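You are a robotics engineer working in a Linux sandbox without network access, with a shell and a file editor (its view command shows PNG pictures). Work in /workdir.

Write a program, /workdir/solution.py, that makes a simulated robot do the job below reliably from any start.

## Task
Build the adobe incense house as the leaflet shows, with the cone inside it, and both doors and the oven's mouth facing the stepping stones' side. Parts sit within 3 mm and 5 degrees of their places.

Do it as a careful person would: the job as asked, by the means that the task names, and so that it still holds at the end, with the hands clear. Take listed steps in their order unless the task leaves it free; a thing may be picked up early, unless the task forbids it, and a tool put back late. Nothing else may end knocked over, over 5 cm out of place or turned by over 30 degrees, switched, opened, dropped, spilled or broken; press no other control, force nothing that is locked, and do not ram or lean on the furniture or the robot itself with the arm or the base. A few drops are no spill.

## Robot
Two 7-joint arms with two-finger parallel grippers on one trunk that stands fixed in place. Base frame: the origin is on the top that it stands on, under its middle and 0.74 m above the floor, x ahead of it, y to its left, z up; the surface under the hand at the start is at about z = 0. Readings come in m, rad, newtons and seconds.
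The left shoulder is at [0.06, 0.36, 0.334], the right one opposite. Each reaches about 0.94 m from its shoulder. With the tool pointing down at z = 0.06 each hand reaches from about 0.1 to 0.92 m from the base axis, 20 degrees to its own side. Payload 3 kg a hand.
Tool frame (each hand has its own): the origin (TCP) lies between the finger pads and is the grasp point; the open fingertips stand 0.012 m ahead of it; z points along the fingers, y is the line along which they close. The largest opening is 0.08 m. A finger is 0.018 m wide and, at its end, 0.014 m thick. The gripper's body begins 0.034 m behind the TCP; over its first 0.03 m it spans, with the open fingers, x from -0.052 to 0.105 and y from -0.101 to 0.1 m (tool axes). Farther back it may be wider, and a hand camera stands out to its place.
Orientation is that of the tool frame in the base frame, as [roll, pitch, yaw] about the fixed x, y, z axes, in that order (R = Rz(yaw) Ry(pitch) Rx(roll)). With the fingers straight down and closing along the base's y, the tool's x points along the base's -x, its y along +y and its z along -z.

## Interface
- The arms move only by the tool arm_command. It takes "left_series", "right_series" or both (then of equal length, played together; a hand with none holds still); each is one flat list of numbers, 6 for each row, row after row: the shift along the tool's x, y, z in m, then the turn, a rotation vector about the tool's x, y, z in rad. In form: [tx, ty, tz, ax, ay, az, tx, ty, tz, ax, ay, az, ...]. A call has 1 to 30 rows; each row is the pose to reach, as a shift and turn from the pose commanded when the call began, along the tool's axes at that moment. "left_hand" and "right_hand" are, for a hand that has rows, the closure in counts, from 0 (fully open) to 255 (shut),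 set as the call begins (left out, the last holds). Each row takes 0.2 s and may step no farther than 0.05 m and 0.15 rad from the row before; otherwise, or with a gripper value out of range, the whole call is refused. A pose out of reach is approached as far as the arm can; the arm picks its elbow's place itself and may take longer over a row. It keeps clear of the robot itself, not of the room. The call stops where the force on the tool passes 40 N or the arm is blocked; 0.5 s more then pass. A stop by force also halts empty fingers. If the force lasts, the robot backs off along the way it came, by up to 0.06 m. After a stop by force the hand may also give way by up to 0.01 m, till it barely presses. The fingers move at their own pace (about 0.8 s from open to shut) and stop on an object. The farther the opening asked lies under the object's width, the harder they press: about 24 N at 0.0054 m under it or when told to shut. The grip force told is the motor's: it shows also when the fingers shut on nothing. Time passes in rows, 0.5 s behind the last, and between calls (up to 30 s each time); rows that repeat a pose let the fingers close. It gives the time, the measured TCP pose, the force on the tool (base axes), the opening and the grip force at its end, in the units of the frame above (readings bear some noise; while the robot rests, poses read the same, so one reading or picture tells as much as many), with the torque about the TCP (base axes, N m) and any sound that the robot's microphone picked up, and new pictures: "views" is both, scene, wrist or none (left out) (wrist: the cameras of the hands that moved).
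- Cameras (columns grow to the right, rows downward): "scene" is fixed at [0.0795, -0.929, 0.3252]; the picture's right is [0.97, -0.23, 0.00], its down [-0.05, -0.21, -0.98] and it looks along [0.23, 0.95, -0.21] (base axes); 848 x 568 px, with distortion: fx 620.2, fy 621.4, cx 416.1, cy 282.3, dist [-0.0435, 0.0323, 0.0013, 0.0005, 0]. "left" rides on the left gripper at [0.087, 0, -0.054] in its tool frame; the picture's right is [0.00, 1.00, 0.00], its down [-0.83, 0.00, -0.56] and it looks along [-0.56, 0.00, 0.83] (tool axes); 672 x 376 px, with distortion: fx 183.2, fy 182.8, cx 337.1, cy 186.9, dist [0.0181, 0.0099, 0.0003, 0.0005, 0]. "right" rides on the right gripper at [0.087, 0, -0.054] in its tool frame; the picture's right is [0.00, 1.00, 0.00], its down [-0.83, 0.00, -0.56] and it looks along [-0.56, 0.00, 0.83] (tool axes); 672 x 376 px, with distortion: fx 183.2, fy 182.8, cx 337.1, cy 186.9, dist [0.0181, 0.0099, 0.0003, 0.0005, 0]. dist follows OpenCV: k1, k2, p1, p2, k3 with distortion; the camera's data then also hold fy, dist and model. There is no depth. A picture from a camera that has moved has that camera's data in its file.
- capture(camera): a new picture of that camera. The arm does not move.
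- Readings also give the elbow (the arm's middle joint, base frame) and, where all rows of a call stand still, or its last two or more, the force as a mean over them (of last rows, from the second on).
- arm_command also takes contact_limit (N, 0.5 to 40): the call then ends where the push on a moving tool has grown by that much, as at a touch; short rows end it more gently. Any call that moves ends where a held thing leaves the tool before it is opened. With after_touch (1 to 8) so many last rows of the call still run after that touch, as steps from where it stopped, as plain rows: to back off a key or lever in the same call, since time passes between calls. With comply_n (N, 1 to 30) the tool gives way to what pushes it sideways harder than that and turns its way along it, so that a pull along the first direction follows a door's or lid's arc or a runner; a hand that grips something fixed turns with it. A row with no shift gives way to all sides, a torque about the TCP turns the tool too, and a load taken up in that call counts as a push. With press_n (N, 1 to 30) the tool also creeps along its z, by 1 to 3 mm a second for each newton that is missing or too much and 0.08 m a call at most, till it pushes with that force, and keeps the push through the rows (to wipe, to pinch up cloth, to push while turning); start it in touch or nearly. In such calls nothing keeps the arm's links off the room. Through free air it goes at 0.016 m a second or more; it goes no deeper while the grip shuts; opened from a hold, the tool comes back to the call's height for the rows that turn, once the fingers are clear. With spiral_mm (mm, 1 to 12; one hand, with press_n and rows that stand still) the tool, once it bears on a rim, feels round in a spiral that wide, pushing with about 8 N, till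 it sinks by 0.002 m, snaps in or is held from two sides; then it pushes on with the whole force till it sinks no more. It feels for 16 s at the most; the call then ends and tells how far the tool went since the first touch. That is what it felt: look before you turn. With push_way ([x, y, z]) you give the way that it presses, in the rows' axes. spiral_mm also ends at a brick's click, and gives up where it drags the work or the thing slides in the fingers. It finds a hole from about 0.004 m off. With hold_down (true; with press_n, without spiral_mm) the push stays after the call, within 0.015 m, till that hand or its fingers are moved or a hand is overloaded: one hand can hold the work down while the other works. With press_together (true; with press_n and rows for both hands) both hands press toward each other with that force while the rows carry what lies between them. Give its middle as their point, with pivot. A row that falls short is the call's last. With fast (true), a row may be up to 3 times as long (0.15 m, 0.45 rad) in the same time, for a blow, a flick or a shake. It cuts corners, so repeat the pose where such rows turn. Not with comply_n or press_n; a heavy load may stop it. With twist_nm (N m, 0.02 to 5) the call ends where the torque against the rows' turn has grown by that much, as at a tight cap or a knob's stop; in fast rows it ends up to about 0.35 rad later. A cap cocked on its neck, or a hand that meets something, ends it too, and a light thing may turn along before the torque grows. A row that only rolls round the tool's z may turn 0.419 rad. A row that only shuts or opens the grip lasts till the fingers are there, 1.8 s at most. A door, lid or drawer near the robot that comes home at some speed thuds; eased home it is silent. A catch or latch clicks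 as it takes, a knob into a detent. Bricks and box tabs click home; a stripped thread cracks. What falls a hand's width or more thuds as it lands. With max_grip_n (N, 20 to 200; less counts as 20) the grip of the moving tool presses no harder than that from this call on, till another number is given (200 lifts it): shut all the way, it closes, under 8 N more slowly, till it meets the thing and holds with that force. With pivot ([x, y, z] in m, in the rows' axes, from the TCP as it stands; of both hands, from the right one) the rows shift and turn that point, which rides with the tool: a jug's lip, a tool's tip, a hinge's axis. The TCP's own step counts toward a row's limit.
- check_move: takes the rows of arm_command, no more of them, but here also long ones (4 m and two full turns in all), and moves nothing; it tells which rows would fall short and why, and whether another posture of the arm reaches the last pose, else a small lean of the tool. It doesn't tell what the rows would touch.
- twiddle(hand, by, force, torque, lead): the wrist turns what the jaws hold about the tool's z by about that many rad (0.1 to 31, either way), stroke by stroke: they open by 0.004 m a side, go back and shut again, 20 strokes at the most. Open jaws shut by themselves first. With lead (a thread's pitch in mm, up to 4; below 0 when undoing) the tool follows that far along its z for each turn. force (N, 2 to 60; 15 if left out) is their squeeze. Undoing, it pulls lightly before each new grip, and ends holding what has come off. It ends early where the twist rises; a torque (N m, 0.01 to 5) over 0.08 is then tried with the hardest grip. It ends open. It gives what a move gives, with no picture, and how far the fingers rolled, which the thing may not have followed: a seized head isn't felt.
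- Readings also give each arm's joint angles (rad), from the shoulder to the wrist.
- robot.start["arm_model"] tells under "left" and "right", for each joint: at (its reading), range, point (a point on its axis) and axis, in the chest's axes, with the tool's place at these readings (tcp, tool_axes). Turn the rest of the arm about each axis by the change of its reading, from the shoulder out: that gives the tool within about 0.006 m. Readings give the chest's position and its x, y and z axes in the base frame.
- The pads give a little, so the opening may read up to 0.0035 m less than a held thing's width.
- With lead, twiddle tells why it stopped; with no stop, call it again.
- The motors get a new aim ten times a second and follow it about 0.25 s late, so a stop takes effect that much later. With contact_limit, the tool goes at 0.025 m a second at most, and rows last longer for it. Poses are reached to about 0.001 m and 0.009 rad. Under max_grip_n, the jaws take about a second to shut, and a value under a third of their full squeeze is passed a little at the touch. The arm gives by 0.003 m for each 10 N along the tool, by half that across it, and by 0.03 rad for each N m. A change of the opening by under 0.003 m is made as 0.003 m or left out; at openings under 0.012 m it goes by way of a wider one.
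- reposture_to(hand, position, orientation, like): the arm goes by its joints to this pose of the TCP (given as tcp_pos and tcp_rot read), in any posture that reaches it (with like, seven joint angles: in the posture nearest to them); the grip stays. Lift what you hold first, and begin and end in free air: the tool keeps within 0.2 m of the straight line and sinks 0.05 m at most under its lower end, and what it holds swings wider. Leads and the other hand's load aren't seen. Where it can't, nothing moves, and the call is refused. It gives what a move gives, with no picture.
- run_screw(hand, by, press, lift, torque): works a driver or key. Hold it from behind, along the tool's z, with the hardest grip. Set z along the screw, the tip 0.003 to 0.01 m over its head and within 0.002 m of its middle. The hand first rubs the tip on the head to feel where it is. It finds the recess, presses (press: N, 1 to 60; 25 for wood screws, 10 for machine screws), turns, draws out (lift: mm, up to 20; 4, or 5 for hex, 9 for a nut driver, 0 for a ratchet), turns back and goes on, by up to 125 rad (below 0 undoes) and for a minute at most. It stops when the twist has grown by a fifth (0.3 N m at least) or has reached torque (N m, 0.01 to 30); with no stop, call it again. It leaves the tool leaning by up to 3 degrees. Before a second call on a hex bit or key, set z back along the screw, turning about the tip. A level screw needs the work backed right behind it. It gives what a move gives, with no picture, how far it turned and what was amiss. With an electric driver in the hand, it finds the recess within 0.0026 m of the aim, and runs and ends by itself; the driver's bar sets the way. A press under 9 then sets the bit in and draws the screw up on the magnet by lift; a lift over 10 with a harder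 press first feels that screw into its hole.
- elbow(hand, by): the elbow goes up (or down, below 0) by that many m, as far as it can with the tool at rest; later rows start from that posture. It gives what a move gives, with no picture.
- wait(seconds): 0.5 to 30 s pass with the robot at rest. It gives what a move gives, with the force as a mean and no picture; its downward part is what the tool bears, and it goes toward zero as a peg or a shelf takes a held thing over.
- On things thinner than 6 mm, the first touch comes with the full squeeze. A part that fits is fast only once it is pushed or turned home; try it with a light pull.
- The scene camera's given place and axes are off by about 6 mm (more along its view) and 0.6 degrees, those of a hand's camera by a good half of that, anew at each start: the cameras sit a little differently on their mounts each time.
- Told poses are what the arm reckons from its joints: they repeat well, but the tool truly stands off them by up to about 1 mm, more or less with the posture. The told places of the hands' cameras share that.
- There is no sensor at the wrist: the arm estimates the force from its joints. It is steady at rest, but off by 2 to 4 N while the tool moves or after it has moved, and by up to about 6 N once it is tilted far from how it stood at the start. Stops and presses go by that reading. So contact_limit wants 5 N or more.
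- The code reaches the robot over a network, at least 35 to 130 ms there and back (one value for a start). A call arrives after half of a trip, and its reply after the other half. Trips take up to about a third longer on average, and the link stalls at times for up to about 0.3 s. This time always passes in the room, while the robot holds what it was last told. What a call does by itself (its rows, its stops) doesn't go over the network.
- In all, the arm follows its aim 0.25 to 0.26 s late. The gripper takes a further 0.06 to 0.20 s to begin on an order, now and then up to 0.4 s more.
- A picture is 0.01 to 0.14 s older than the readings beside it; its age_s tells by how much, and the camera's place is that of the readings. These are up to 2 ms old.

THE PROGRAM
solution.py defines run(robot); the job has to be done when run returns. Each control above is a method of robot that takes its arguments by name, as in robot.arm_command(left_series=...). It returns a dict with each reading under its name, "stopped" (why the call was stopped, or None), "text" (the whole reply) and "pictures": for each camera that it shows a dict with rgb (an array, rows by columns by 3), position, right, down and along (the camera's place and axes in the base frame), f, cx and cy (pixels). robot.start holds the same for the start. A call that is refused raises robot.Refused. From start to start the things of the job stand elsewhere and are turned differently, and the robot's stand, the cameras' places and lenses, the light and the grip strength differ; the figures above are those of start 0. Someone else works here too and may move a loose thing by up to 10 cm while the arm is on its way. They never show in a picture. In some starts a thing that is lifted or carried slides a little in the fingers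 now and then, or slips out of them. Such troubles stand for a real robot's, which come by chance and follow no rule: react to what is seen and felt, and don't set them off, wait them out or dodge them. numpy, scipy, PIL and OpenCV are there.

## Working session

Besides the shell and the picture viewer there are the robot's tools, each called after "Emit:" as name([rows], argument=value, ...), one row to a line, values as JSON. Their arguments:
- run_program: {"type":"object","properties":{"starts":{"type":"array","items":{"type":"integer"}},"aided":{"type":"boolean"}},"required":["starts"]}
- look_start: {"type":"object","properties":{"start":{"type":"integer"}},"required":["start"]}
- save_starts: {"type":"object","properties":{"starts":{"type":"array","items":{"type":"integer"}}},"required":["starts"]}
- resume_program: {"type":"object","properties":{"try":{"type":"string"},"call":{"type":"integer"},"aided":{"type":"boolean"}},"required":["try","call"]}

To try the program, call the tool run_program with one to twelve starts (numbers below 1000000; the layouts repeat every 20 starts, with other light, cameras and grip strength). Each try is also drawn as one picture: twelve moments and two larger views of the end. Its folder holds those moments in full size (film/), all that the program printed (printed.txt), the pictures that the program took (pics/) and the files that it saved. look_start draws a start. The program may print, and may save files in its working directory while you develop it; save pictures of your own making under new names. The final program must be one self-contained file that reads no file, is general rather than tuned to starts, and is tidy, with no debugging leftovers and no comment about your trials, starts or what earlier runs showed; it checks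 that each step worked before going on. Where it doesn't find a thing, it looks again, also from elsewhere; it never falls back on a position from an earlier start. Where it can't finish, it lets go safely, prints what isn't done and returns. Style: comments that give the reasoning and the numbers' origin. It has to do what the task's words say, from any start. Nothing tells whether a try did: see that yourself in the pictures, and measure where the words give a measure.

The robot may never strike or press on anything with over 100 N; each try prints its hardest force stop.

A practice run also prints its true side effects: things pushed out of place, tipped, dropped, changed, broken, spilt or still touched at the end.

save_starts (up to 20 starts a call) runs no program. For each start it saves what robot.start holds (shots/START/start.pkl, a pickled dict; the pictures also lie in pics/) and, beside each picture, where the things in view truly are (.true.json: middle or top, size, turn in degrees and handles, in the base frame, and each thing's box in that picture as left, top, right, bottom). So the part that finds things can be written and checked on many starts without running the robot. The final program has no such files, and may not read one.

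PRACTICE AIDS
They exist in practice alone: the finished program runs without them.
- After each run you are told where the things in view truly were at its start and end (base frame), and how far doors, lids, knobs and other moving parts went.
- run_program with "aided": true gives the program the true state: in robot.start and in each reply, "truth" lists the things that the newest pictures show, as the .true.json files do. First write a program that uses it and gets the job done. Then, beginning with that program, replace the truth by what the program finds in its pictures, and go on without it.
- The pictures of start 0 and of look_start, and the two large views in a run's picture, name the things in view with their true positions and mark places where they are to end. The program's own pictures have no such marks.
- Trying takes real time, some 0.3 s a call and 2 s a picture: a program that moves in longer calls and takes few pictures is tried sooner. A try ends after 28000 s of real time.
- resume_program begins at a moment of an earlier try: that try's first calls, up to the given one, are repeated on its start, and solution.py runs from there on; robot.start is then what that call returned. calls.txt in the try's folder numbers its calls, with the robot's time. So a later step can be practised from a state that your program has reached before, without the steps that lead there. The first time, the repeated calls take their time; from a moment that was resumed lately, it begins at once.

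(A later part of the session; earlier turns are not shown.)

```bash
cd /workdir; cat src/f_arm.py src/g_plan.py
```

```text
# ----------------------------------------------------------------------------
# The arms
# ----------------------------------------------------------------------------

class Trouble(Exception):
    """A step did not go as planned; the message tells what was seen or felt."""


FINGERS_DOWN = np.diag([-1.0, 1.0, -1.0, 1.0])
FULL_OPENING = 0.08
RISE = np.array([0, 0, 1.0, 0, 0, 0])


def stance(x, y, z, heading=0.0, pitch=0.0, roll=0.0):
    """A pose of the tool. With no pitch or roll the fingers point straight down.

    The heading is the way the hand's camera looks, and counts whole turns of the wrist.
    Pitch swings the fingers that way, roll swings them along their closing line."""
    return np.array([x, y, z, heading, pitch, roll], float)


def tool_at(at):
    return pose(at[:3], Rotation.from_euler("ZYX", at[3:] * (1, -1, 1)).as_rotvec()) @ FINGERS_DOWN


def stance_of(tool, near):
    """The stance of a tool pose, with the heading that lies nearest to `near`."""
    axes = tool @ FINGERS_DOWN
    heading = near + wrap(np.arctan2(axes[1, 0], axes[0, 0]) - near)
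    return stance(*tool[:3, 3], heading, np.arcsin(np.clip(axes[2, 0], -1, 1)), np.arctan2(axes[2, 1], axes[2, 2]))


def raised(at, height, lean=0.0):
    """The stance brought up to a height, along a line that leans as pitched fingers would."""
    back = -np.tan(lean)
    return at + max(height - at[2], 0) * stance(back * np.cos(at[3]), back * np.sin(at[3]), 1)


def likeness(stances, other):
    """1 for the same stance, falling to nothing over the distance in which an arm's reach can differ."""
    return np.exp(-(((stances - other) / (0.04, 0.04, 0.04, 0.45, 0.25, 0.25)) ** 2).sum(-1))


def steps_along(start, waypoints, step, turn, holds=0):
    """Stances along straight legs, no more than `step` and `turn` apart, repeated at corners and at the end."""
    found = []
    for end, following in zip(waypoints, list(waypoints[1:]) + [waypoints[-1]]):
        change = end - start
        count = int(max(np.linalg.norm(change[:3]) / step, np.linalg.norm(change[3:]) / turn)) + 1
        found += [start + change * number / count for number in range(1, count + 1)]
        if unit(change[:3]) @ unit((following - end)[:3]) < 0.8:
            found += [end] * holds
        start = end
    return found


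class Arm:
    """Every move is reckoned from the measured pose, which takes out the arm's steady error."""

    def __init__(self, robot, hand):
        self.robot, self.hand, self.side = robot, hand, SIDE[hand]
        self.reply = robot.start
        self.mount = Mount(robot.start, hand)
        # Out of the other arm's way, 80 mm above the leaflets, and turned to the middle of the headings in use.
        self.home = stance(0.44, 0.72 * self.side, 0.36, -70 * DEG * self.side)
        self.setbacks = []  # Stances at which something has gone wrong.

    @property
    def tool(self):
        return tool_pose(self.reply, self.hand)

    @property
    def opening(self):
        return self.reply[self.hand + "_grip_width"]

    @property
    def stance(self):
        return self.stance_for(self.tool)

    def easiest_heading(self, point):
        """By the arm's model the wrist turns 164 degrees either way from here."""
        x, y = point[:2] - SHOULDER[self.hand]
        return np.arctan2(y, x) - self.side * 45 * DEG

    def stance_for(self, tool):
        return stance_of(tool, self.easiest_heading(tool[:2, 3] - 0.207 * tool[:2, 2]))

    def strain(self, at):
        """A rough cost of how near a stance lies to the ends of the joints' ranges; infinite beyond them."""
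        heading, pitch, roll = at[3:]
        # By the arm's model the last joint lies 0.207 m behind the fingers and 0.088 m beside the wrist,
        # which can be 0.21 to 0.72 m from the shoulder; a swivelled elbow gains a little more.
        fingers = np.array([np.sin(pitch) * np.cos(heading), np.sin(pitch) * np.sin(heading), -np.cos(pitch)])
        joint = at[:3] - 0.207 * fingers
        twist = abs(heading - self.easiest_heading(joint))
        joint -= (*SHOULDER[self.hand], 0.334)
        outward = joint * (1, 1, 0)
        reach = np.linalg.norm(joint - 0.088 * unit(outward - fingers * (fingers @ outward)))
        if not 0.15 < reach < 0.7 or twist > 170 * DEG or abs(roll) > 15 * DEG or abs(pitch) > 62 * DEG:
            return np.inf
        return (max(0.28 - reach, 0) / 0.02 + max(reach - 0.55, 0) / 0.05 + max(twist - 125 * DEG, 0) / (12 * DEG)
                + twist / (360 * DEG) + abs(pitch) / (12 * DEG) + sum(2.5 * likeness(at, other) for other in self.setbacks))

    def series(self, stances):
        rows, turn = [], np.zeros(3)
        for at in stances:
            change = inverse(self.tool) @ tool_at(at)
            short = Rotation.from_matrix(change[:3, :3]).as_rotvec()
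            # Past half a turn the rotation vector has to grow on, or the wrist would go round the other way.
            turn = min((short, short - 2 * np.pi * unit(short)), key=lambda option: np.linalg.norm(option - turn))
            rows += [*change[:3, 3], *turn]
        return {self.hand + "_series": [float(value) for value in rows]}

    def can_follow(self, waypoints):
        for step in (0.1, 0.15, 0.2, 0.3):
            rows = steps_along(self.stance, waypoints, step, 4 * step)
            if len(rows) <= 30:
                break
        try:
            reply = self.robot.check_move(**self.series(rows))
        except self.robot.Refused as refusal:
            print(f"The {self.hand} arm's way cannot be checked: {refusal}")
            return False
        if self.hand + " hand would fall short" in reply: show_check(self.hand, rows, reply)  # DEV
        return self.hand + " hand would fall short" not in reply

    def play(self, rows, **options):
        """Run through the rows; gives the reason if the arm stopped on the way."""
        for first in range(0, len(rows), 24):
            part = rows[first:first + 24]
            self.reply = self.robot.arm_command(**self.series(part), **options)
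            if self.reply["stopped"]:
                return self.reply["stopped"]
            miss = stance_of(self.tool, part[-1][3]) - part[-1]
            if np.linalg.norm(miss[:3]) > 7 * MM or np.linalg.norm(miss[3:]) > 0.035:
                print("short", show(part[-1]), show(self.stance), self.reply["text"][-330:])  # DEV
                self.setbacks.append(rows[-1])
                raise Trouble(f"the {self.hand} arm fell short of its aim")
        return None

    def go(self, *waypoints, step=0.04):
        """Through free air. The arm runs a row late, so corners are held for two more rows."""
        stopped = self.play(steps_along(self.stance, waypoints, step, 0.11, 2))
        if stopped:
            raise Trouble(f"the {self.hand} arm stopped: {stopped}")

    def trim(self, at):
        """Close in on a stance. The joints stick and slip, so half a millimetre is the best to hope for."""
        for _ in range(3):
            miss = self.stance - at
            if np.linalg.norm(miss[:2]) < 0.5 * MM and abs(miss[2]) < 0.7 * MM and np.linalg.norm(miss[3:]) < 0.4 * DEG:
                break
            self.go(at)
        print("     trim", show(self.stance - at))  # DEV

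    def feel(self, at, step):
        """Move with care, `step` to a row; tells whether the hand met something on the way."""
        # 7 N is just above the error of the arm's force reading.
        stopped = self.play(steps_along(self.stance, [at], step, 0.05, 1), contact_limit=7)
        print("     feel", show(self.stance - at), bool(stopped), self.reply[self.hand + "_wrist_force"], self.opening)  # DEV
        return bool(stopped)

    def grip(self, opening):
        closure = int(round(255 * (1 - opening / FULL_OPENING)))
        self.reply = self.robot.arm_command(**{self.hand + "_series": [0.0] * 6, self.hand + "_hand": closure})

    def look(self):
        self.reply = self.robot.wait(seconds=0.5)
        return View({**self.reply, "pictures": self.robot.capture(camera=self.hand)["pictures"]}, self.hand, self.mount)

    def settle_home(self):
        """Go to the home pose by the joints, which also puts a wandering elbow back in its place.

        The shoulder is wound so that the elbow is upright once the arm has swung in to the work."""
        angles = Rotation.from_matrix(tool_at(self.home)[:3, :3]).as_euler("xyz")
        try:
            self.reply = self.robot.reposture_to(hand=self.hand, position=self.home[:3].tolist(), orientation=angles.tolist(),
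                                                 like=[0.48, -0.25, -1.16, 2.1, -0.25, 1.16, -1.79])
        except self.robot.Refused as refusal:
            print(f"The {self.hand} arm keeps its posture: {refusal}")
        print("     posture", self.hand, self.reply[self.hand + "_joint angles"])  # DEV


# ----------------------------------------------------------------------------
# Planning: grasps, clearances and routes
# ----------------------------------------------------------------------------

def in_corridor(at, farthest):
    """The stance, moved out from the arms' feet and the mast, and back to `farthest` from the leaflets."""
    nearest = 0.35 - 0.18 * min(((abs(at[1]) - 0.36) / 0.3) ** 2, 1)
    return stance(np.clip(at[0], nearest, farthest), *at[1:])


class Obstacles:
    """Fixed things, the robot's own body and the table, to measure clearances against."""

    def __init__(self, things):
        self.solids = [(apply(thing.at, piece.points), piece.planes @ inverse(thing.at))
                       for thing in things + KEEP_OUT for piece in thing.shape.pieces]
        self.low = np.array([points.min(0) for points, _ in self.solids])
        self.high = np.array([points.max(0) for points, _ in self.solids])

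    def gap(self, things, least=20 * MM, table=True):
        """The least clearance of some things, up to `least`. Face planes give a safe lower bound."""
        for thing in things:
            for piece in thing.shape.pieces:
                points = apply(thing.at, piece.points)
                if table:
                    least = min(least, points[:, 2].min())
                apart = np.maximum(self.low - points.max(0), points.min(0) - self.high).max(1)
                for number in np.nonzero(apart < least)[0]:
                    other_points, other_planes = self.solids[number]
                    planes = piece.planes @ inverse(thing.at)
                    least = min(least, max(apart[number],
                                           ((points @ other_planes[:, :3].T).min(0) + other_planes[:, 3]).max(),
                                           ((other_points @ planes[:, :3].T).min(0) + planes[:, 3]).max()))
        return least

    def crowding(self, at, opening, lean=0.0, part=None, finger_margin=1 * MM):
        """The cost of coming down to a stance: 0 with room to spare, infinite with none.

        The fingers may touch the part, the rest of the hand may not."""
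        finger_gap, hand_gap = 4 * MM, 16 * MM
        for rise in (0, 0.012, 0.03, 0.055, 0.085):
            tool = tool_at(raised(at, at[2] + rise, lean))
            palm, *fingers = hand_things(tool, opening)
            rest = [palm, Thing("hand", FITTINGS, tool)]
            finger_gap, hand_gap = self.gap(fingers, finger_gap), self.gap(rest, hand_gap)
            if part and not rise:
                hand_gap = Obstacles([part]).gap(rest, hand_gap)
            if finger_gap < finger_margin or hand_gap < 4 * MM:
                return np.inf
        return (4 * MM - finger_gap) / (1.5 * MM) + (16 * MM - hand_gap) / (4 * MM)

    def routes(self, start, end, opening, load=None):
        """Clear ways up, across and down again, lowest first. The load is a thing in the tool's frame."""
        def gap(at):
            tool = tool_at(at)
            carried = [load.moved(tool @ load.at)] if load else []
            return self.gap(hand_things(tool, opening) + [Thing("hand", FITTINGS, tool)] + carried)

        needed = max(0.8 * min(gap(start), gap(end)), 3 * MM)
        # At 0.18 m a carried wall clears the house; at 0.34 m it clears the leaflets.
        for height, farthest, slanting in itertools.product((0.18, 0.25, 0.34), (1.0, 0.36), (True, False)):
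            first, last = raised(start, height), raised(end, height)
            way = [in_corridor(at, farthest) for at in [first] + steps_along(first, [last], 0.15, 1.2)]
            if slanting and np.allclose([way[0], way[-1]], [first, last]):
                continue
            if not slanting:
                way = [first] + way + [last]
            checked = steps_along(start, way + [end], 0.02, 0.15) if slanting else steps_along(first, way, 0.02, 0.15)
            if all(gap(at) > needed for at in checked):
                way = [start] + way + [end]
                yield [at for before, at in zip(way, way[1:]) if not np.allclose(before, at)] or [end]


class Grasp:
    """The tool's pose in a part's frame, the width held, and the openings before and after."""

    def __init__(self, kind, x, floor, heading, pitch, width, spare, cost):
        # The finger's end is 12 mm ahead of the tool's origin and reaches 9.3 mm to each side.
        tip = 12 * np.array([abs(np.sin(pitch)), np.cos(pitch)]) + 9.3 * np.array([np.cos(pitch), abs(np.sin(pitch))])
        # At a beam's end the fingers reach no farther in than upright ones would. Laid far over, they
        # reach just past the part's middle, which keeps the hand off what it leans away from.
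        reach = 9.3 if abs(x) > 40 else tip[0] if -40 * DEG < pitch < 28 * DEG else 6.5
        back = np.sign(pitch) * (tip[0] - reach)
        self.tool = tool_at(stance((x - back * np.cos(heading)) * MM, -back * np.sin(heading) * MM, (floor + tip[1]) * MM,
                                   heading, pitch))
        # A pitched hand comes and goes along its fingers.
        self.lean = pitch if abs(pitch) > 20 * DEG and "wall" not in kind else 0.0
        self.width = width * MM
        self.wide = (width + 2 * spare) * MM
        # Between two beams there is room only for the least step that the jaws can make.
        self.loose = (width + (3.3 if spare < 6 else 6)) * MM
        self.cost = cost

    def hover(self, at):
        """The stance for a first look: fingertips above every loose part, and well above this stance."""
        return raised(at, max(0.11, at[2] + 0.045), self.lean)


ANY_WAY, TWO_WAYS, CROSSWAYS = range(0, 360, 15), (0, 180), (90, 270)
# A pad may lie right across the oven's mouth, but not on one edge of it.
OVEN_WAYS = [angle for angle in ANY_WAY if angle % 180 not in (15, 165)]
WALL_HOLDS = [(0, 37, TWO_WAYS, 10, 6, 0), (0, 52, TWO_WAYS, 10, 6, 3)]
# Where to hold each part: x, height of the fingertips, headings, width, the spare room for each finger on the
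# way down (mm, degrees), and a cost. The free holds keep the fingertips a millimetre or more above the rim of
# the part's seat; the dear ones are for getting a part out of a tight spot.
HOLDS = {
    "holder": [(0, 8.5, ANY_WAY, 32.2, 10, 0), (0, 3.5, ANY_WAY, 32.2, 5, 4)],
    "cone": [(0, 10, ANY_WAY, 14.6, 10, 0), (0, 4, ANY_WAY, 14.6, 5, 4)],
    "door wall": WALL_HOLDS,
    "plain wall": WALL_HOLDS,
    "short wall": WALL_HOLDS + [(0, 45, CROSSWAYS, 54, 5, 4)],
    # Beside a short wall there is no room for a finger, but the beams' ends stand out of the house.
    # A beam that points away from the camera is mostly hidden by the fingers.
    "beam": [(0, 2.5, TWO_WAYS, 10, 5, 0), (49, 1, [0], 10, 5, 0), (-49, 1, [180], 10, 5, 0),
             (49, 1, [180], 10, 5, 2), (-49, 1, [0], 10, 5, 2)],
    "roof": [(BLOCK_AT[0], 10.5, range(0, 360, 90), 18, 8, 0), (0, 1.5, TWO_WAYS, 54, 6, 4)],
    "room": [(0, 12.5, CROSSWAYS, 42, 10, 0), (0, 21.5, TWO_WAYS, 36, 10, 0), (0, 21.5, CROSSWAYS, 42, 5, 2)],
    "chimney": [(0, 7, ANY_WAY, 22.2, 10, 0), (0, 18, ANY_WAY, 21.4, 5, 3)],
    "oven": [(0, 9.5, OVEN_WAYS, 41.8, 10, 0), (0, 16, OVEN_WAYS, 41.8, 5, 3)],
    "cactus": [(0, 42, TWO_WAYS, 13, 10, 0), (0, 60, range(0, 360, 30), 13, 6, 5)],
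}
# The steepest pitches are for parts close to an arm's foot. Negative ones tip the camera up, out of the way.
GRASPS = {kind: [Grasp(kind, x, floor, heading * DEG, pitch * DEG, width, spare, cost)
                 for x, floor, headings, width, spare, cost in holds
                 for heading in headings for pitch in (0, -12, 12, -18, 18, -24, 24, 30, -36, 36, -45, -53)]
          for kind, holds in HOLDS.items()}


def pick_options(arms, part, obstacles):
    """(cost, arm, grasp, stance) for each way to take the part where it stands."""
    options = []
    for grasp in GRASPS[part.name]:
        stances = [(arm, arm.stance_for(part.at @ grasp.tool)) for arm in arms]
        strains = [max(arm.strain(at), arm.strain(grasp.hover(at))) for arm, at in stances]
        if min(strains) < np.inf:
            crowding = obstacles.crowding(stances[0][1], grasp.wide, grasp.lean, part)
            options += [(grasp.cost + crowding + strain, arm, grasp, at) for strain, (arm, at) in zip(strains, stances)]
    return [option for option in options if option[0] < np.inf]


class Placing:
    """The costs of setting a part down at any of some goals, each given as (own cost, pose)."""

    def __init__(self, goals, obstacles):
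        self.goals, self.obstacles, self.known = goals, obstacles, {}

    def options(self, arm, hold, opening):
        """(cost, goal's number, stance) for an arm whose tool is at `hold` in the part's frame."""
        for number, (own_cost, goal) in enumerate(self.goals):
            tool = goal @ hold
            # For a round part many holds and goals come to the same tool pose.
            key = arm.hand, opening, (tool.round(4) + 0.0).tobytes()
                at = arm.stance_for(tool)
                cost = max(arm.strain(at), arm.strain(at + 0.06 * RISE))
                # Opening fingers may just brush a neighbouring beam, which has play in its notches.
                self.known[key] = cost + (self.obstacles.crowding(at, opening, finger_margin=-0.9 * MM) if cost < np.inf else 0), at
            cost, at = self.known[key]
            if cost < np.inf:
                yield own_cost + cost, number, at


class Attempts:
    """Options by rising cost. One that proves out of reach makes those with like stances dearer."""

    def __init__(self, costs, limit):
        self.costs, self.limit = np.array(costs, float), limit

    def __iter__(self):
        for _ in range(self.limit):
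            if np.isfinite(self.costs).any():
                self.last = self.costs.argmin()
                self.costs[self.last] = np.inf
                yield self.last

    def shun(self, arms, stances, hopeless=True):
        share = np.array([arm is arms[self.last] for arm in arms]) * likeness(np.array(stances), stances[self.last])
        self.costs += np.where(hopeless & (share > 0.9999), np.inf, 2 * share)


def plan_transfer(arms, parts, goals, world):
    """The part, arm, grasp and route to it, such that the arm can then also set it on one of the goals."""
    placing = Placing(goals, Obstacles(world.apart_from(parts if len(parts) == 1 else [])))
    obstacles = {part: Obstacles(world.apart_from([part])) for part in parts}
    picks = [(*option, part) for part in parts for option in pick_options(arms, part, obstacles[part])]
    # Where there are many goals, one of the cheapest holds will suit one of them.
    options = [(cost + more + abs(place[3] - pick[3]) / np.pi, part, arm, grasp, pick, place)
               for cost, arm, grasp, pick, part in sorted(picks, key=lambda option: option[0])[:6000 // max(len(goals), 1)]
               for more, _, place in placing.options(arm, grasp.tool, grasp.loose)]
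    if not options:
        return None
    costs, _, users, _, picks, places = zip(*options)
    attempts, approaches = Attempts(costs, 70), {}
    for number in attempts:
        cost, part, arm, grasp, pick, place = options[number]
        load, lift = part.moved(inverse(grasp.tool)), pick + part.lift * RISE
        top = grasp.hover(lift)
        if (part, arm, grasp) not in approaches:
            way = next(obstacles[part].routes(arm.stance, grasp.hover(pick), grasp.wide), None)
            leaving = [load.moved(tool_at(at) @ load.at) for at in steps_along(lift, [top], 8 * MM, 1)]
            clear = way and obstacles[part].gap(leaving) > 1 * MM and arm.can_follow(way + [pick, lift, top])
            approaches[part, arm, grasp] = way if clear else None
        way = approaches[part, arm, grasp]
        if not way:
            attempts.shun(users, picks)
            continue
        onward = next(obstacles[part].routes(top, over_place(load, place, world), grasp.width, load), None)
        if onward and arm.can_follow(way + onward + [place]):
            print("  plan", part.name, arm.hand, f"cost {cost:.1f}", show(pick), show(place), len(way), len(onward), f"{onward[-2][2]:.2f}")  # DEV
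            return part, arm, grasp, way
        attempts.shun(users, places, hopeless=False)
    return None


def over_place(load, place, world):
    """The stance for a first look at a place: with the load above the whole house, which may have been moved."""
    foot = (tool_at(place) @ load.at)[2, 3]
    top = max(apply(item.at, item.shape.points)[:, 2].max() for item in world.group(world.plinth))
    return place + max(top - foot + 12 * MM, 45 * MM) * RISE


def plan_look(arms, thing, side, world):
    """An arm and its route to a close view of one side (a base-frame angle) of a thing, or None."""
    obstacles = Obstacles(world.apart_from([]))
    options = []
    for arm, off, (distance, height), pitch in itertools.product(
            arms, (0, -20, 20, -40, 40, -60, 60), ((0.09, 0.085), (0.1, 0.11), (0.12, 0.14), (0.13, 0.18)), (0, 20, -20)):
        angle = side + off * DEG
        eye = np.r_[thing.centre[:2] + distance * np.array([np.cos(angle), np.sin(angle)]), height]
        tool = tool_at(stance(0, 0, 0, angle + np.pi, pitch * DEG))
        tool[:3, 3] = eye - (tool @ arm.mount.told)[:3, 3]
        at = arm.stance_for(tool)
        cost = max(arm.strain(at), arm.strain(raised(at, 0.11))) + abs(off) / 15 + height / 0.025
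        if cost < np.inf and cast([thing] + world.apart_from([thing]) + BODY, eye, unit(thing.centre - eye)[None])[1][0] == 0:
            options.append((cost + 2 * obstacles.crowding(at, FULL_OPENING, finger_margin=3.9 * MM), arm, at))
    attempts = Attempts([option[0] for option in options], 15)
    for number in attempts:
        cost, arm, at = options[number]
        way = next(obstacles.routes(arm.stance, raised(at, 0.11), FULL_OPENING), None)
        if way and arm.can_follow(way + [at]):
            print("  look plan", thing.name, arm.hand, f"cost {cost:.1f}", show(at))  # DEV
            return arm, way + [at]
        attempts.shun(*list(zip(*options))[1:])
    return None
```

```bash
cd /workdir; cat src/h_world.py
```

```text
# ----------------------------------------------------------------------------
# What is on the table, and where each part belongs
# ----------------------------------------------------------------------------

WORK_AREA = (0.0, 0.62, -0.56, 0.55)
FREE_LIFT = 12 * MM
ROUND = ("holder", "cone", "chimney", "barrel")
# Seen from where the hand holds them, the outlines of these tell nothing of their heading.
SEEM_ROUND = ROUND + ("oven", "cactus")
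# Parts whose outline fits at several headings, though only one of them is right.
LOOK_ALIKE_WAYS = {"door wall": 2, "roof": 2, "room": 4, "oven": 24, "cactus": 2}
# The things to find, large ones first, and what lies in the slots of each (kind, x, y, z in mm).
INVENTORY = [("leaflet", []), ("leaflet", []), ("plinth", []),
             ("rack", [("door wall", 0, -44, 9), ("plain wall", 0, 0, 9), ("short wall", -36, 44, 9), ("short wall", 36, 44, 9)]),
             ("board", [("beam", 0, y, 14) for y in (-38, 0, 38)]),
             ("barrel", []), ("roof", []), ("room", []), ("cactus", []), ("oven", []), ("holder", []), ("chimney", []), ("cone", [])]
# A leaflet is found by its lower edge: paper on one side, table on the other.
LEAFLET_FOOT = Shape([block((-24, 24), (-235, 235), (0, 4), "table"), block((0, 25), (-210, 210), (0, 4), "cream")])
# Beyond the work area stand other kits, which are not looked at.
UNSURVEYED = [Thing("unsurveyed", Shape([block((0, 900), ys, (0, 120), "")]), np.eye(4)) for ys in ((-900, -590), (590, 900))]


class Seat:
    """A place in the house: the pose in the plinth's frame, and how deep the part sinks in there.

    Guides are the parts that bound it along the plinth's x and y. They have play of their own,
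    so the seat goes with them."""

    def __init__(self, name, kind, at, z, depth, turn=0, guides=((), ())):
        self.name, self.kind, self.depth, self.guides = name, kind, depth * MM, guides
        self.at = flat_pose(at[0] * MM, at[1] * MM, turn * DEG, z * MM)
        ways = 24 if kind in ROUND else 1 if kind in LOOK_ALIKE_WAYS else 2
        self.turns = [flat_pose(0, 0, 2 * np.pi * way / ways) for way in range(ways)]


def in_house(x, y):
    return HOUSE_AT[0] + x, HOUSE_AT[1] + y


LONG_WALLS, SHORT_WALLS = ("door wall", "plain wall"), ("left wall", "right wall")
# The leaflet's steps, in its order. In the 14 mm plinth the slots are 6 mm deep, the round recesses 7 mm.
SEATS = [
    Seat("incense holder", "holder", HOUSE_AT, 7, 7),
    Seat("incense cone", "cone", HOUSE_AT, 15, 8, guides=(["incense holder"],) * 2),
    Seat("door wall", "door wall", in_house(0, -33), 8, 6),
    Seat("plain wall", "plain wall", in_house(0, 33), 8, 6),
    Seat("left wall", "short wall", in_house(-51, 0), 8, 66.7, 90),
    Seat("right wall", "short wall", in_house(51, 0), 8, 66.7, 90),
    Seat("left beam", "beam", in_house(-26, 0), 54, 20.7, 90, (LONG_WALLS, ())),
    Seat("right beam", "beam", in_house(26, 0), 54, 20.7, 90, (LONG_WALLS, ())),
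    Seat("middle beam", "beam", in_house(0, 0), 54, 20.7, 90, (LONG_WALLS, ())),
    Seat("flat roof", "roof", HOUSE_AT, 64, 10.7, guides=(SHORT_WALLS, LONG_WALLS)),
    Seat("upper room", "room", in_house(*BLOCK_AT), 70.4, 14.2, guides=(["flat roof"],) * 2),
    Seat("chimney pot", "chimney", in_house(*SPIGOT_AT), 70.4, 9.3, guides=(["flat roof"],) * 2),
    # The oven before the cactus, which would be in the hand's way.
    Seat("dome oven", "oven", OVEN_AT, 7, 7),
    Seat("cactus", "cactus", CACTUS_AT, 7, 7),
]


class Item(Thing):
    """A thing of the job, and what is known of it."""

    def __init__(self, kind, at, base=None):
        super().__init__(kind, SHAPES[kind], at)
        self.base = base  # The item that it stands on and moves with.
        self.level = at[2, 3]  # The height of what it stands on.
        self.found = False
        self.in_doubt = False  # It may have left its base.
        self.lift = FREE_LIFT  # How far it has to go straight up before it is free.
        self.views = []  # The views that show it where it is now.
        self.heading_known = kind not in LOOK_ALIKE_WAYS


class World:
    def __init__(self):
        self.items, self.seated, self.views = [], {}, []
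        for kind, riders in INVENTORY:
            base = Item(kind, np.eye(4))
            self.items += [base] + [Item(name, pose(np.array(at) * MM), base) for name, *at in riders]
        self.plinth = next(item for item in self.items if item.name == "plinth")

    def apart_from(self, things):
        return [item for item in self.items if item.found and item not in things] + UNSURVEYED

    def group(self, base):
        return [base] + [item for item in self.items if item.base is base]

    def loose(self, kind):
        """The parts of a kind that are yet to be placed; one that sits badly in the house comes before all others."""
        parts = [item for item in self.items if item.name == kind and item.found and item not in self.seated.values()]
        return [part for part in parts if part.base is self.plinth] or parts

    def goal(self, seat):
        """Where the seat is now, in the base frame."""
        at = seat.at.copy()
        for axis, guides in enumerate(seat.guides):
            shifts = [(inverse(self.plinth.at) @ self.seated[other.name].at - other.at)[axis, 3]
                      for other in SEATS if other.name in guides]
            at[axis, 3] += np.mean(shifts) if shifts else 0
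        return self.plinth.at @ at

    def goals(self, seat):
        return [(0, self.goal(seat) @ turn) for turn in seat.turns]

    def is_bare(self, views, part, at):
        """Whether the views show nothing but table where the part would stand, and round it."""
        radius = part.shape.radius / MM + 12
        patch = Thing("patch", Shape([turned([(radius, 0), (radius, 0.5)], "shaded table", sides=12)]), at)
        area, share = colour_match(views, [patch], self.apart_from([])).get("shaded table", (0, 0))
        return area > 100 and share > 0.8

    def free_spots(self, part):
        """Goals (cost, pose) on open table; turned as in the house, the part is easiest to take on from there."""
        obstacles = Obstacles(self.apart_from([]))
        radius = part.shape.radius / MM
        probe = Shape([turned([(radius, 0), (radius, 10)], "", sides=12)])
        ranked = []
        for x, y in itertools.product(np.arange(0.2, 0.45, 0.02), np.arange(-0.32, 0.46, 0.02)):
            room = obstacles.gap([Thing("probe", probe, flat_pose(x, y))], 70 * MM, table=False)
            if room > 25 * MM:
                ranked.append(((70 * MM - room) / (20 * MM) + np.hypot(x - 0.32, y / 2) / 0.08, x, y))
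        spots = []
        for cost, x, y in sorted(ranked):
            if len(spots) < 7 and all(np.hypot(x - a, y - b) > 0.07 for _, a, b in spots):
                spots += [(cost, x, y)] * int(self.is_bare(self.views, part, flat_pose(x, y)))
        yaw = yaw_of(self.plinth.at)
        return [(cost + abs(turn) / 45 * (part.name in LOOK_ALIKE_WAYS), flat_pose(x, y, yaw + turn * DEG))
                for cost, x, y in spots for turn in range(-180, 180, 30)]

    def misfit(self, seat, part):
        """How far a part is off its seat: the distance and the angle."""
        offs = [inverse(self.plinth.at @ seat.at @ turn) @ part.at for turn in seat.turns]
        centre = part.shape.centre
        off = min(offs, key=lambda matrix: abs(yaw_of(matrix)))
        angle = tilt_of(off) if part.name in ROUND else Rotation.from_matrix(off[:3, :3]).magnitude()
        return np.linalg.norm(apply(off, centre) - centre), angle

    def update(self, views, held=None):
        """Check all that is known against new views, and search them for the rest."""
        self.views = views
        overviews = [Overview(view) for view in views]
        groups = [self.group(item) for item in self.items if item.base is None and item is not held]
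        for group in groups:
            if group[0].found and not self.still_there(views, group):
                print("  not where it was:", group[0].name)  # DEV
                for item in group:
                    item.found = False
        for group in groups:
            if not group[0].found:
                self.search(overviews, group)
        for item in self.items:
            if item.in_doubt and item.found and item.base and not self.still_there(views, [item]):
                print("  has left its base:", item.name)  # DEV
                item.found, item.base = False, None
                self.search(overviews, [item])
            item.in_doubt = False
        self.seated = {name: part for name, part in self.seated.items() if part.base is self.plinth}

    def still_there(self, views, group):
        trial, others = [item.moved(item.at) for item in group], self.apart_from(group)
        showing = nearest_views(views, trial, others, 5)
        if not showing or group[0].name == "leaflet":
            return True
        if settle(showing, trial, others) < 0.62:
            return False
        for item, fitted in zip(group, trial):
            item.at = fitted.at
        return True

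    def search(self, overviews, group):
        base = group[0]
        level = flat_pose(*base.at[:2, 3], yaw_of(base.at)) if len(group) > 1 else base.at
        template, others = [item.moved(inverse(level) @ item.at) for item in group], self.apart_from(group)
        if base.name == "leaflet":
            # A leaflet is only to be kept clear of, so a poorer fit will do.
            needed = 0.45
            trial, support = locate(overviews, template, others, (0.35, 0.62, -0.9, 0.4), np.arange(-15, 16, 3) * DEG,
                                    [Thing("leaflet", LEAFLET_FOOT, np.eye(4))])
        else:
            needed = 0.66
            turns = [0] if base.name in ROUND + ("oven",) else np.arange(0, 360, 10) * DEG
            trial, support = locate(overviews, template, others, WORK_AREA, turns)
        print("  search", base.name, f"{support:.2f}", show(trial[0].at) if trial else None)  # DEV
        if support < needed:
            return
        for item, fitted in zip(group, trial):
            item.at, item.found = fitted.at, True
            item.views = [overview.view for overview in overviews]
            item.heading_known = item.name not in LOOK_ALIKE_WAYS or item in self.seated.values()
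        base.level, base.lift = 0.0, FREE_LIFT

    def judge_heading(self, part):
        """Turn the part to the heading that its views bear out; tells whether they leave no doubt."""
        others = self.apart_from([part])
        views = nearest_views(part.views, [part], others, 6)
        margin = heading_margin(views, part, others, LOOK_ALIKE_WAYS[part.name])
        settle(views, [part], others)
        print("  heading", part.name, f"{margin:.0f}", show(part.at))  # DEV
        # Wrong headings lead by up to 5, from noise alone.
        return margin > 14

    def measure(self, views, part, with_heading=True):
        """Fit a standing part to close views."""
        before = part.at
        part.at = pose((0, 0, part.level - before[2, 3])) @ before
        freedom = Freedom([part], part.at, (5 * MM, 5 * MM, 0.7 * MM), (0, 0, 8 * DEG * with_heading))
        fit(views, [freedom], self.apart_from([part]))
        record("measure " + part.name, views[-1], self, [freedom])  # DEV
        if freedom.support < 0.6:
            part.at, part.in_doubt = before, True
            raise Trouble(f"the {part.name} is not where it was seen")

    def measure_house(self, view, without=None):
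        """Fit the plinth and all on it to a view, and make sure that each large part is still there."""
        house = [item for item in self.group(self.plinth) if item is not without]
        whole = Freedom(house, self.plinth.at, (3 * MM, 3 * MM, 1 * MM), np.array([0.3, 0.3, 2]) * DEG)
        before = [item.at for item in house]
        fit([view], [whole], self.apart_from(house))
        record("house", view, self, [whole])  # DEV
        if whole.support < 0.6:
            for item, at in zip(house, before):
                item.at = at
            raise Trouble("the plinth is not where it was seen")
        for part in house[1:]:
            outline = visible_outline(view, part, self.apart_from([part]))
            # Chance edges bear out up to half of an outline; a true one has over 80 %.
            if len(outline[0]) > 100 and np.mean(measure_edges(view, part, outline, 2.5)[2] > 0) < 0.6:
                part.in_doubt = True
                raise Trouble(f"the {part.name} is no longer in its place")

    def measure_guides(self, view, seat):
        guides = [self.seated[name] for name in sorted({name for names in seat.guides for name in names})]
        if guides:
            freedoms = [Freedom([guide], guide.at, (0.4 * MM, 0.4 * MM, 0), (0, 0, 0.4 * DEG)) for guide in guides]
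            fit([view], freedoms, self.apart_from(guides), (2.5, 2))
            record("guides", None, self, freedoms)  # DEV

    def wall_spread(self, view):
        """How far out the top of each long wall leans from the house's middle."""
        walls = [self.seated[name] for name in LONG_WALLS]
        trials = [wall.moved(wall.at) for wall in walls]
        freedoms = [Freedom([trial], trial.at @ pose((0, 0, 6 * MM)), (0, 0, 0), (3 * DEG, 0, 0)) for trial in trials]
        fit([view], freedoms, self.apart_from(walls))
        tops = [apply(inverse(self.plinth.at) @ trial.at, (0, 0, 66 * MM)) for trial in trials]
        return np.abs(np.array(tops)[:, 1] - HOUSE_AT[1] * MM)

    def check_surroundings(self, view, part):
        """Someone may have moved a neighbour, perhaps into the hand's way."""
        for base in self.items:
            if base.found and base.base is None and base is not part and base.name not in ("leaflet", "barrel"):
                group = self.group(base)
                area, share = max(colour_match([view], group, self.apart_from(group)).values(), default=(0, 1))
                if area > 150 and share < 0.6: print(f"     neighbour {base.name} {area:.0f} {share:.2f}")  # DEV
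                if area > 150 and share < 0.15 and np.linalg.norm(base.centre - view.eye) < 0.35:
                    raise Trouble(f"the {base.name} is not where it was seen")
```

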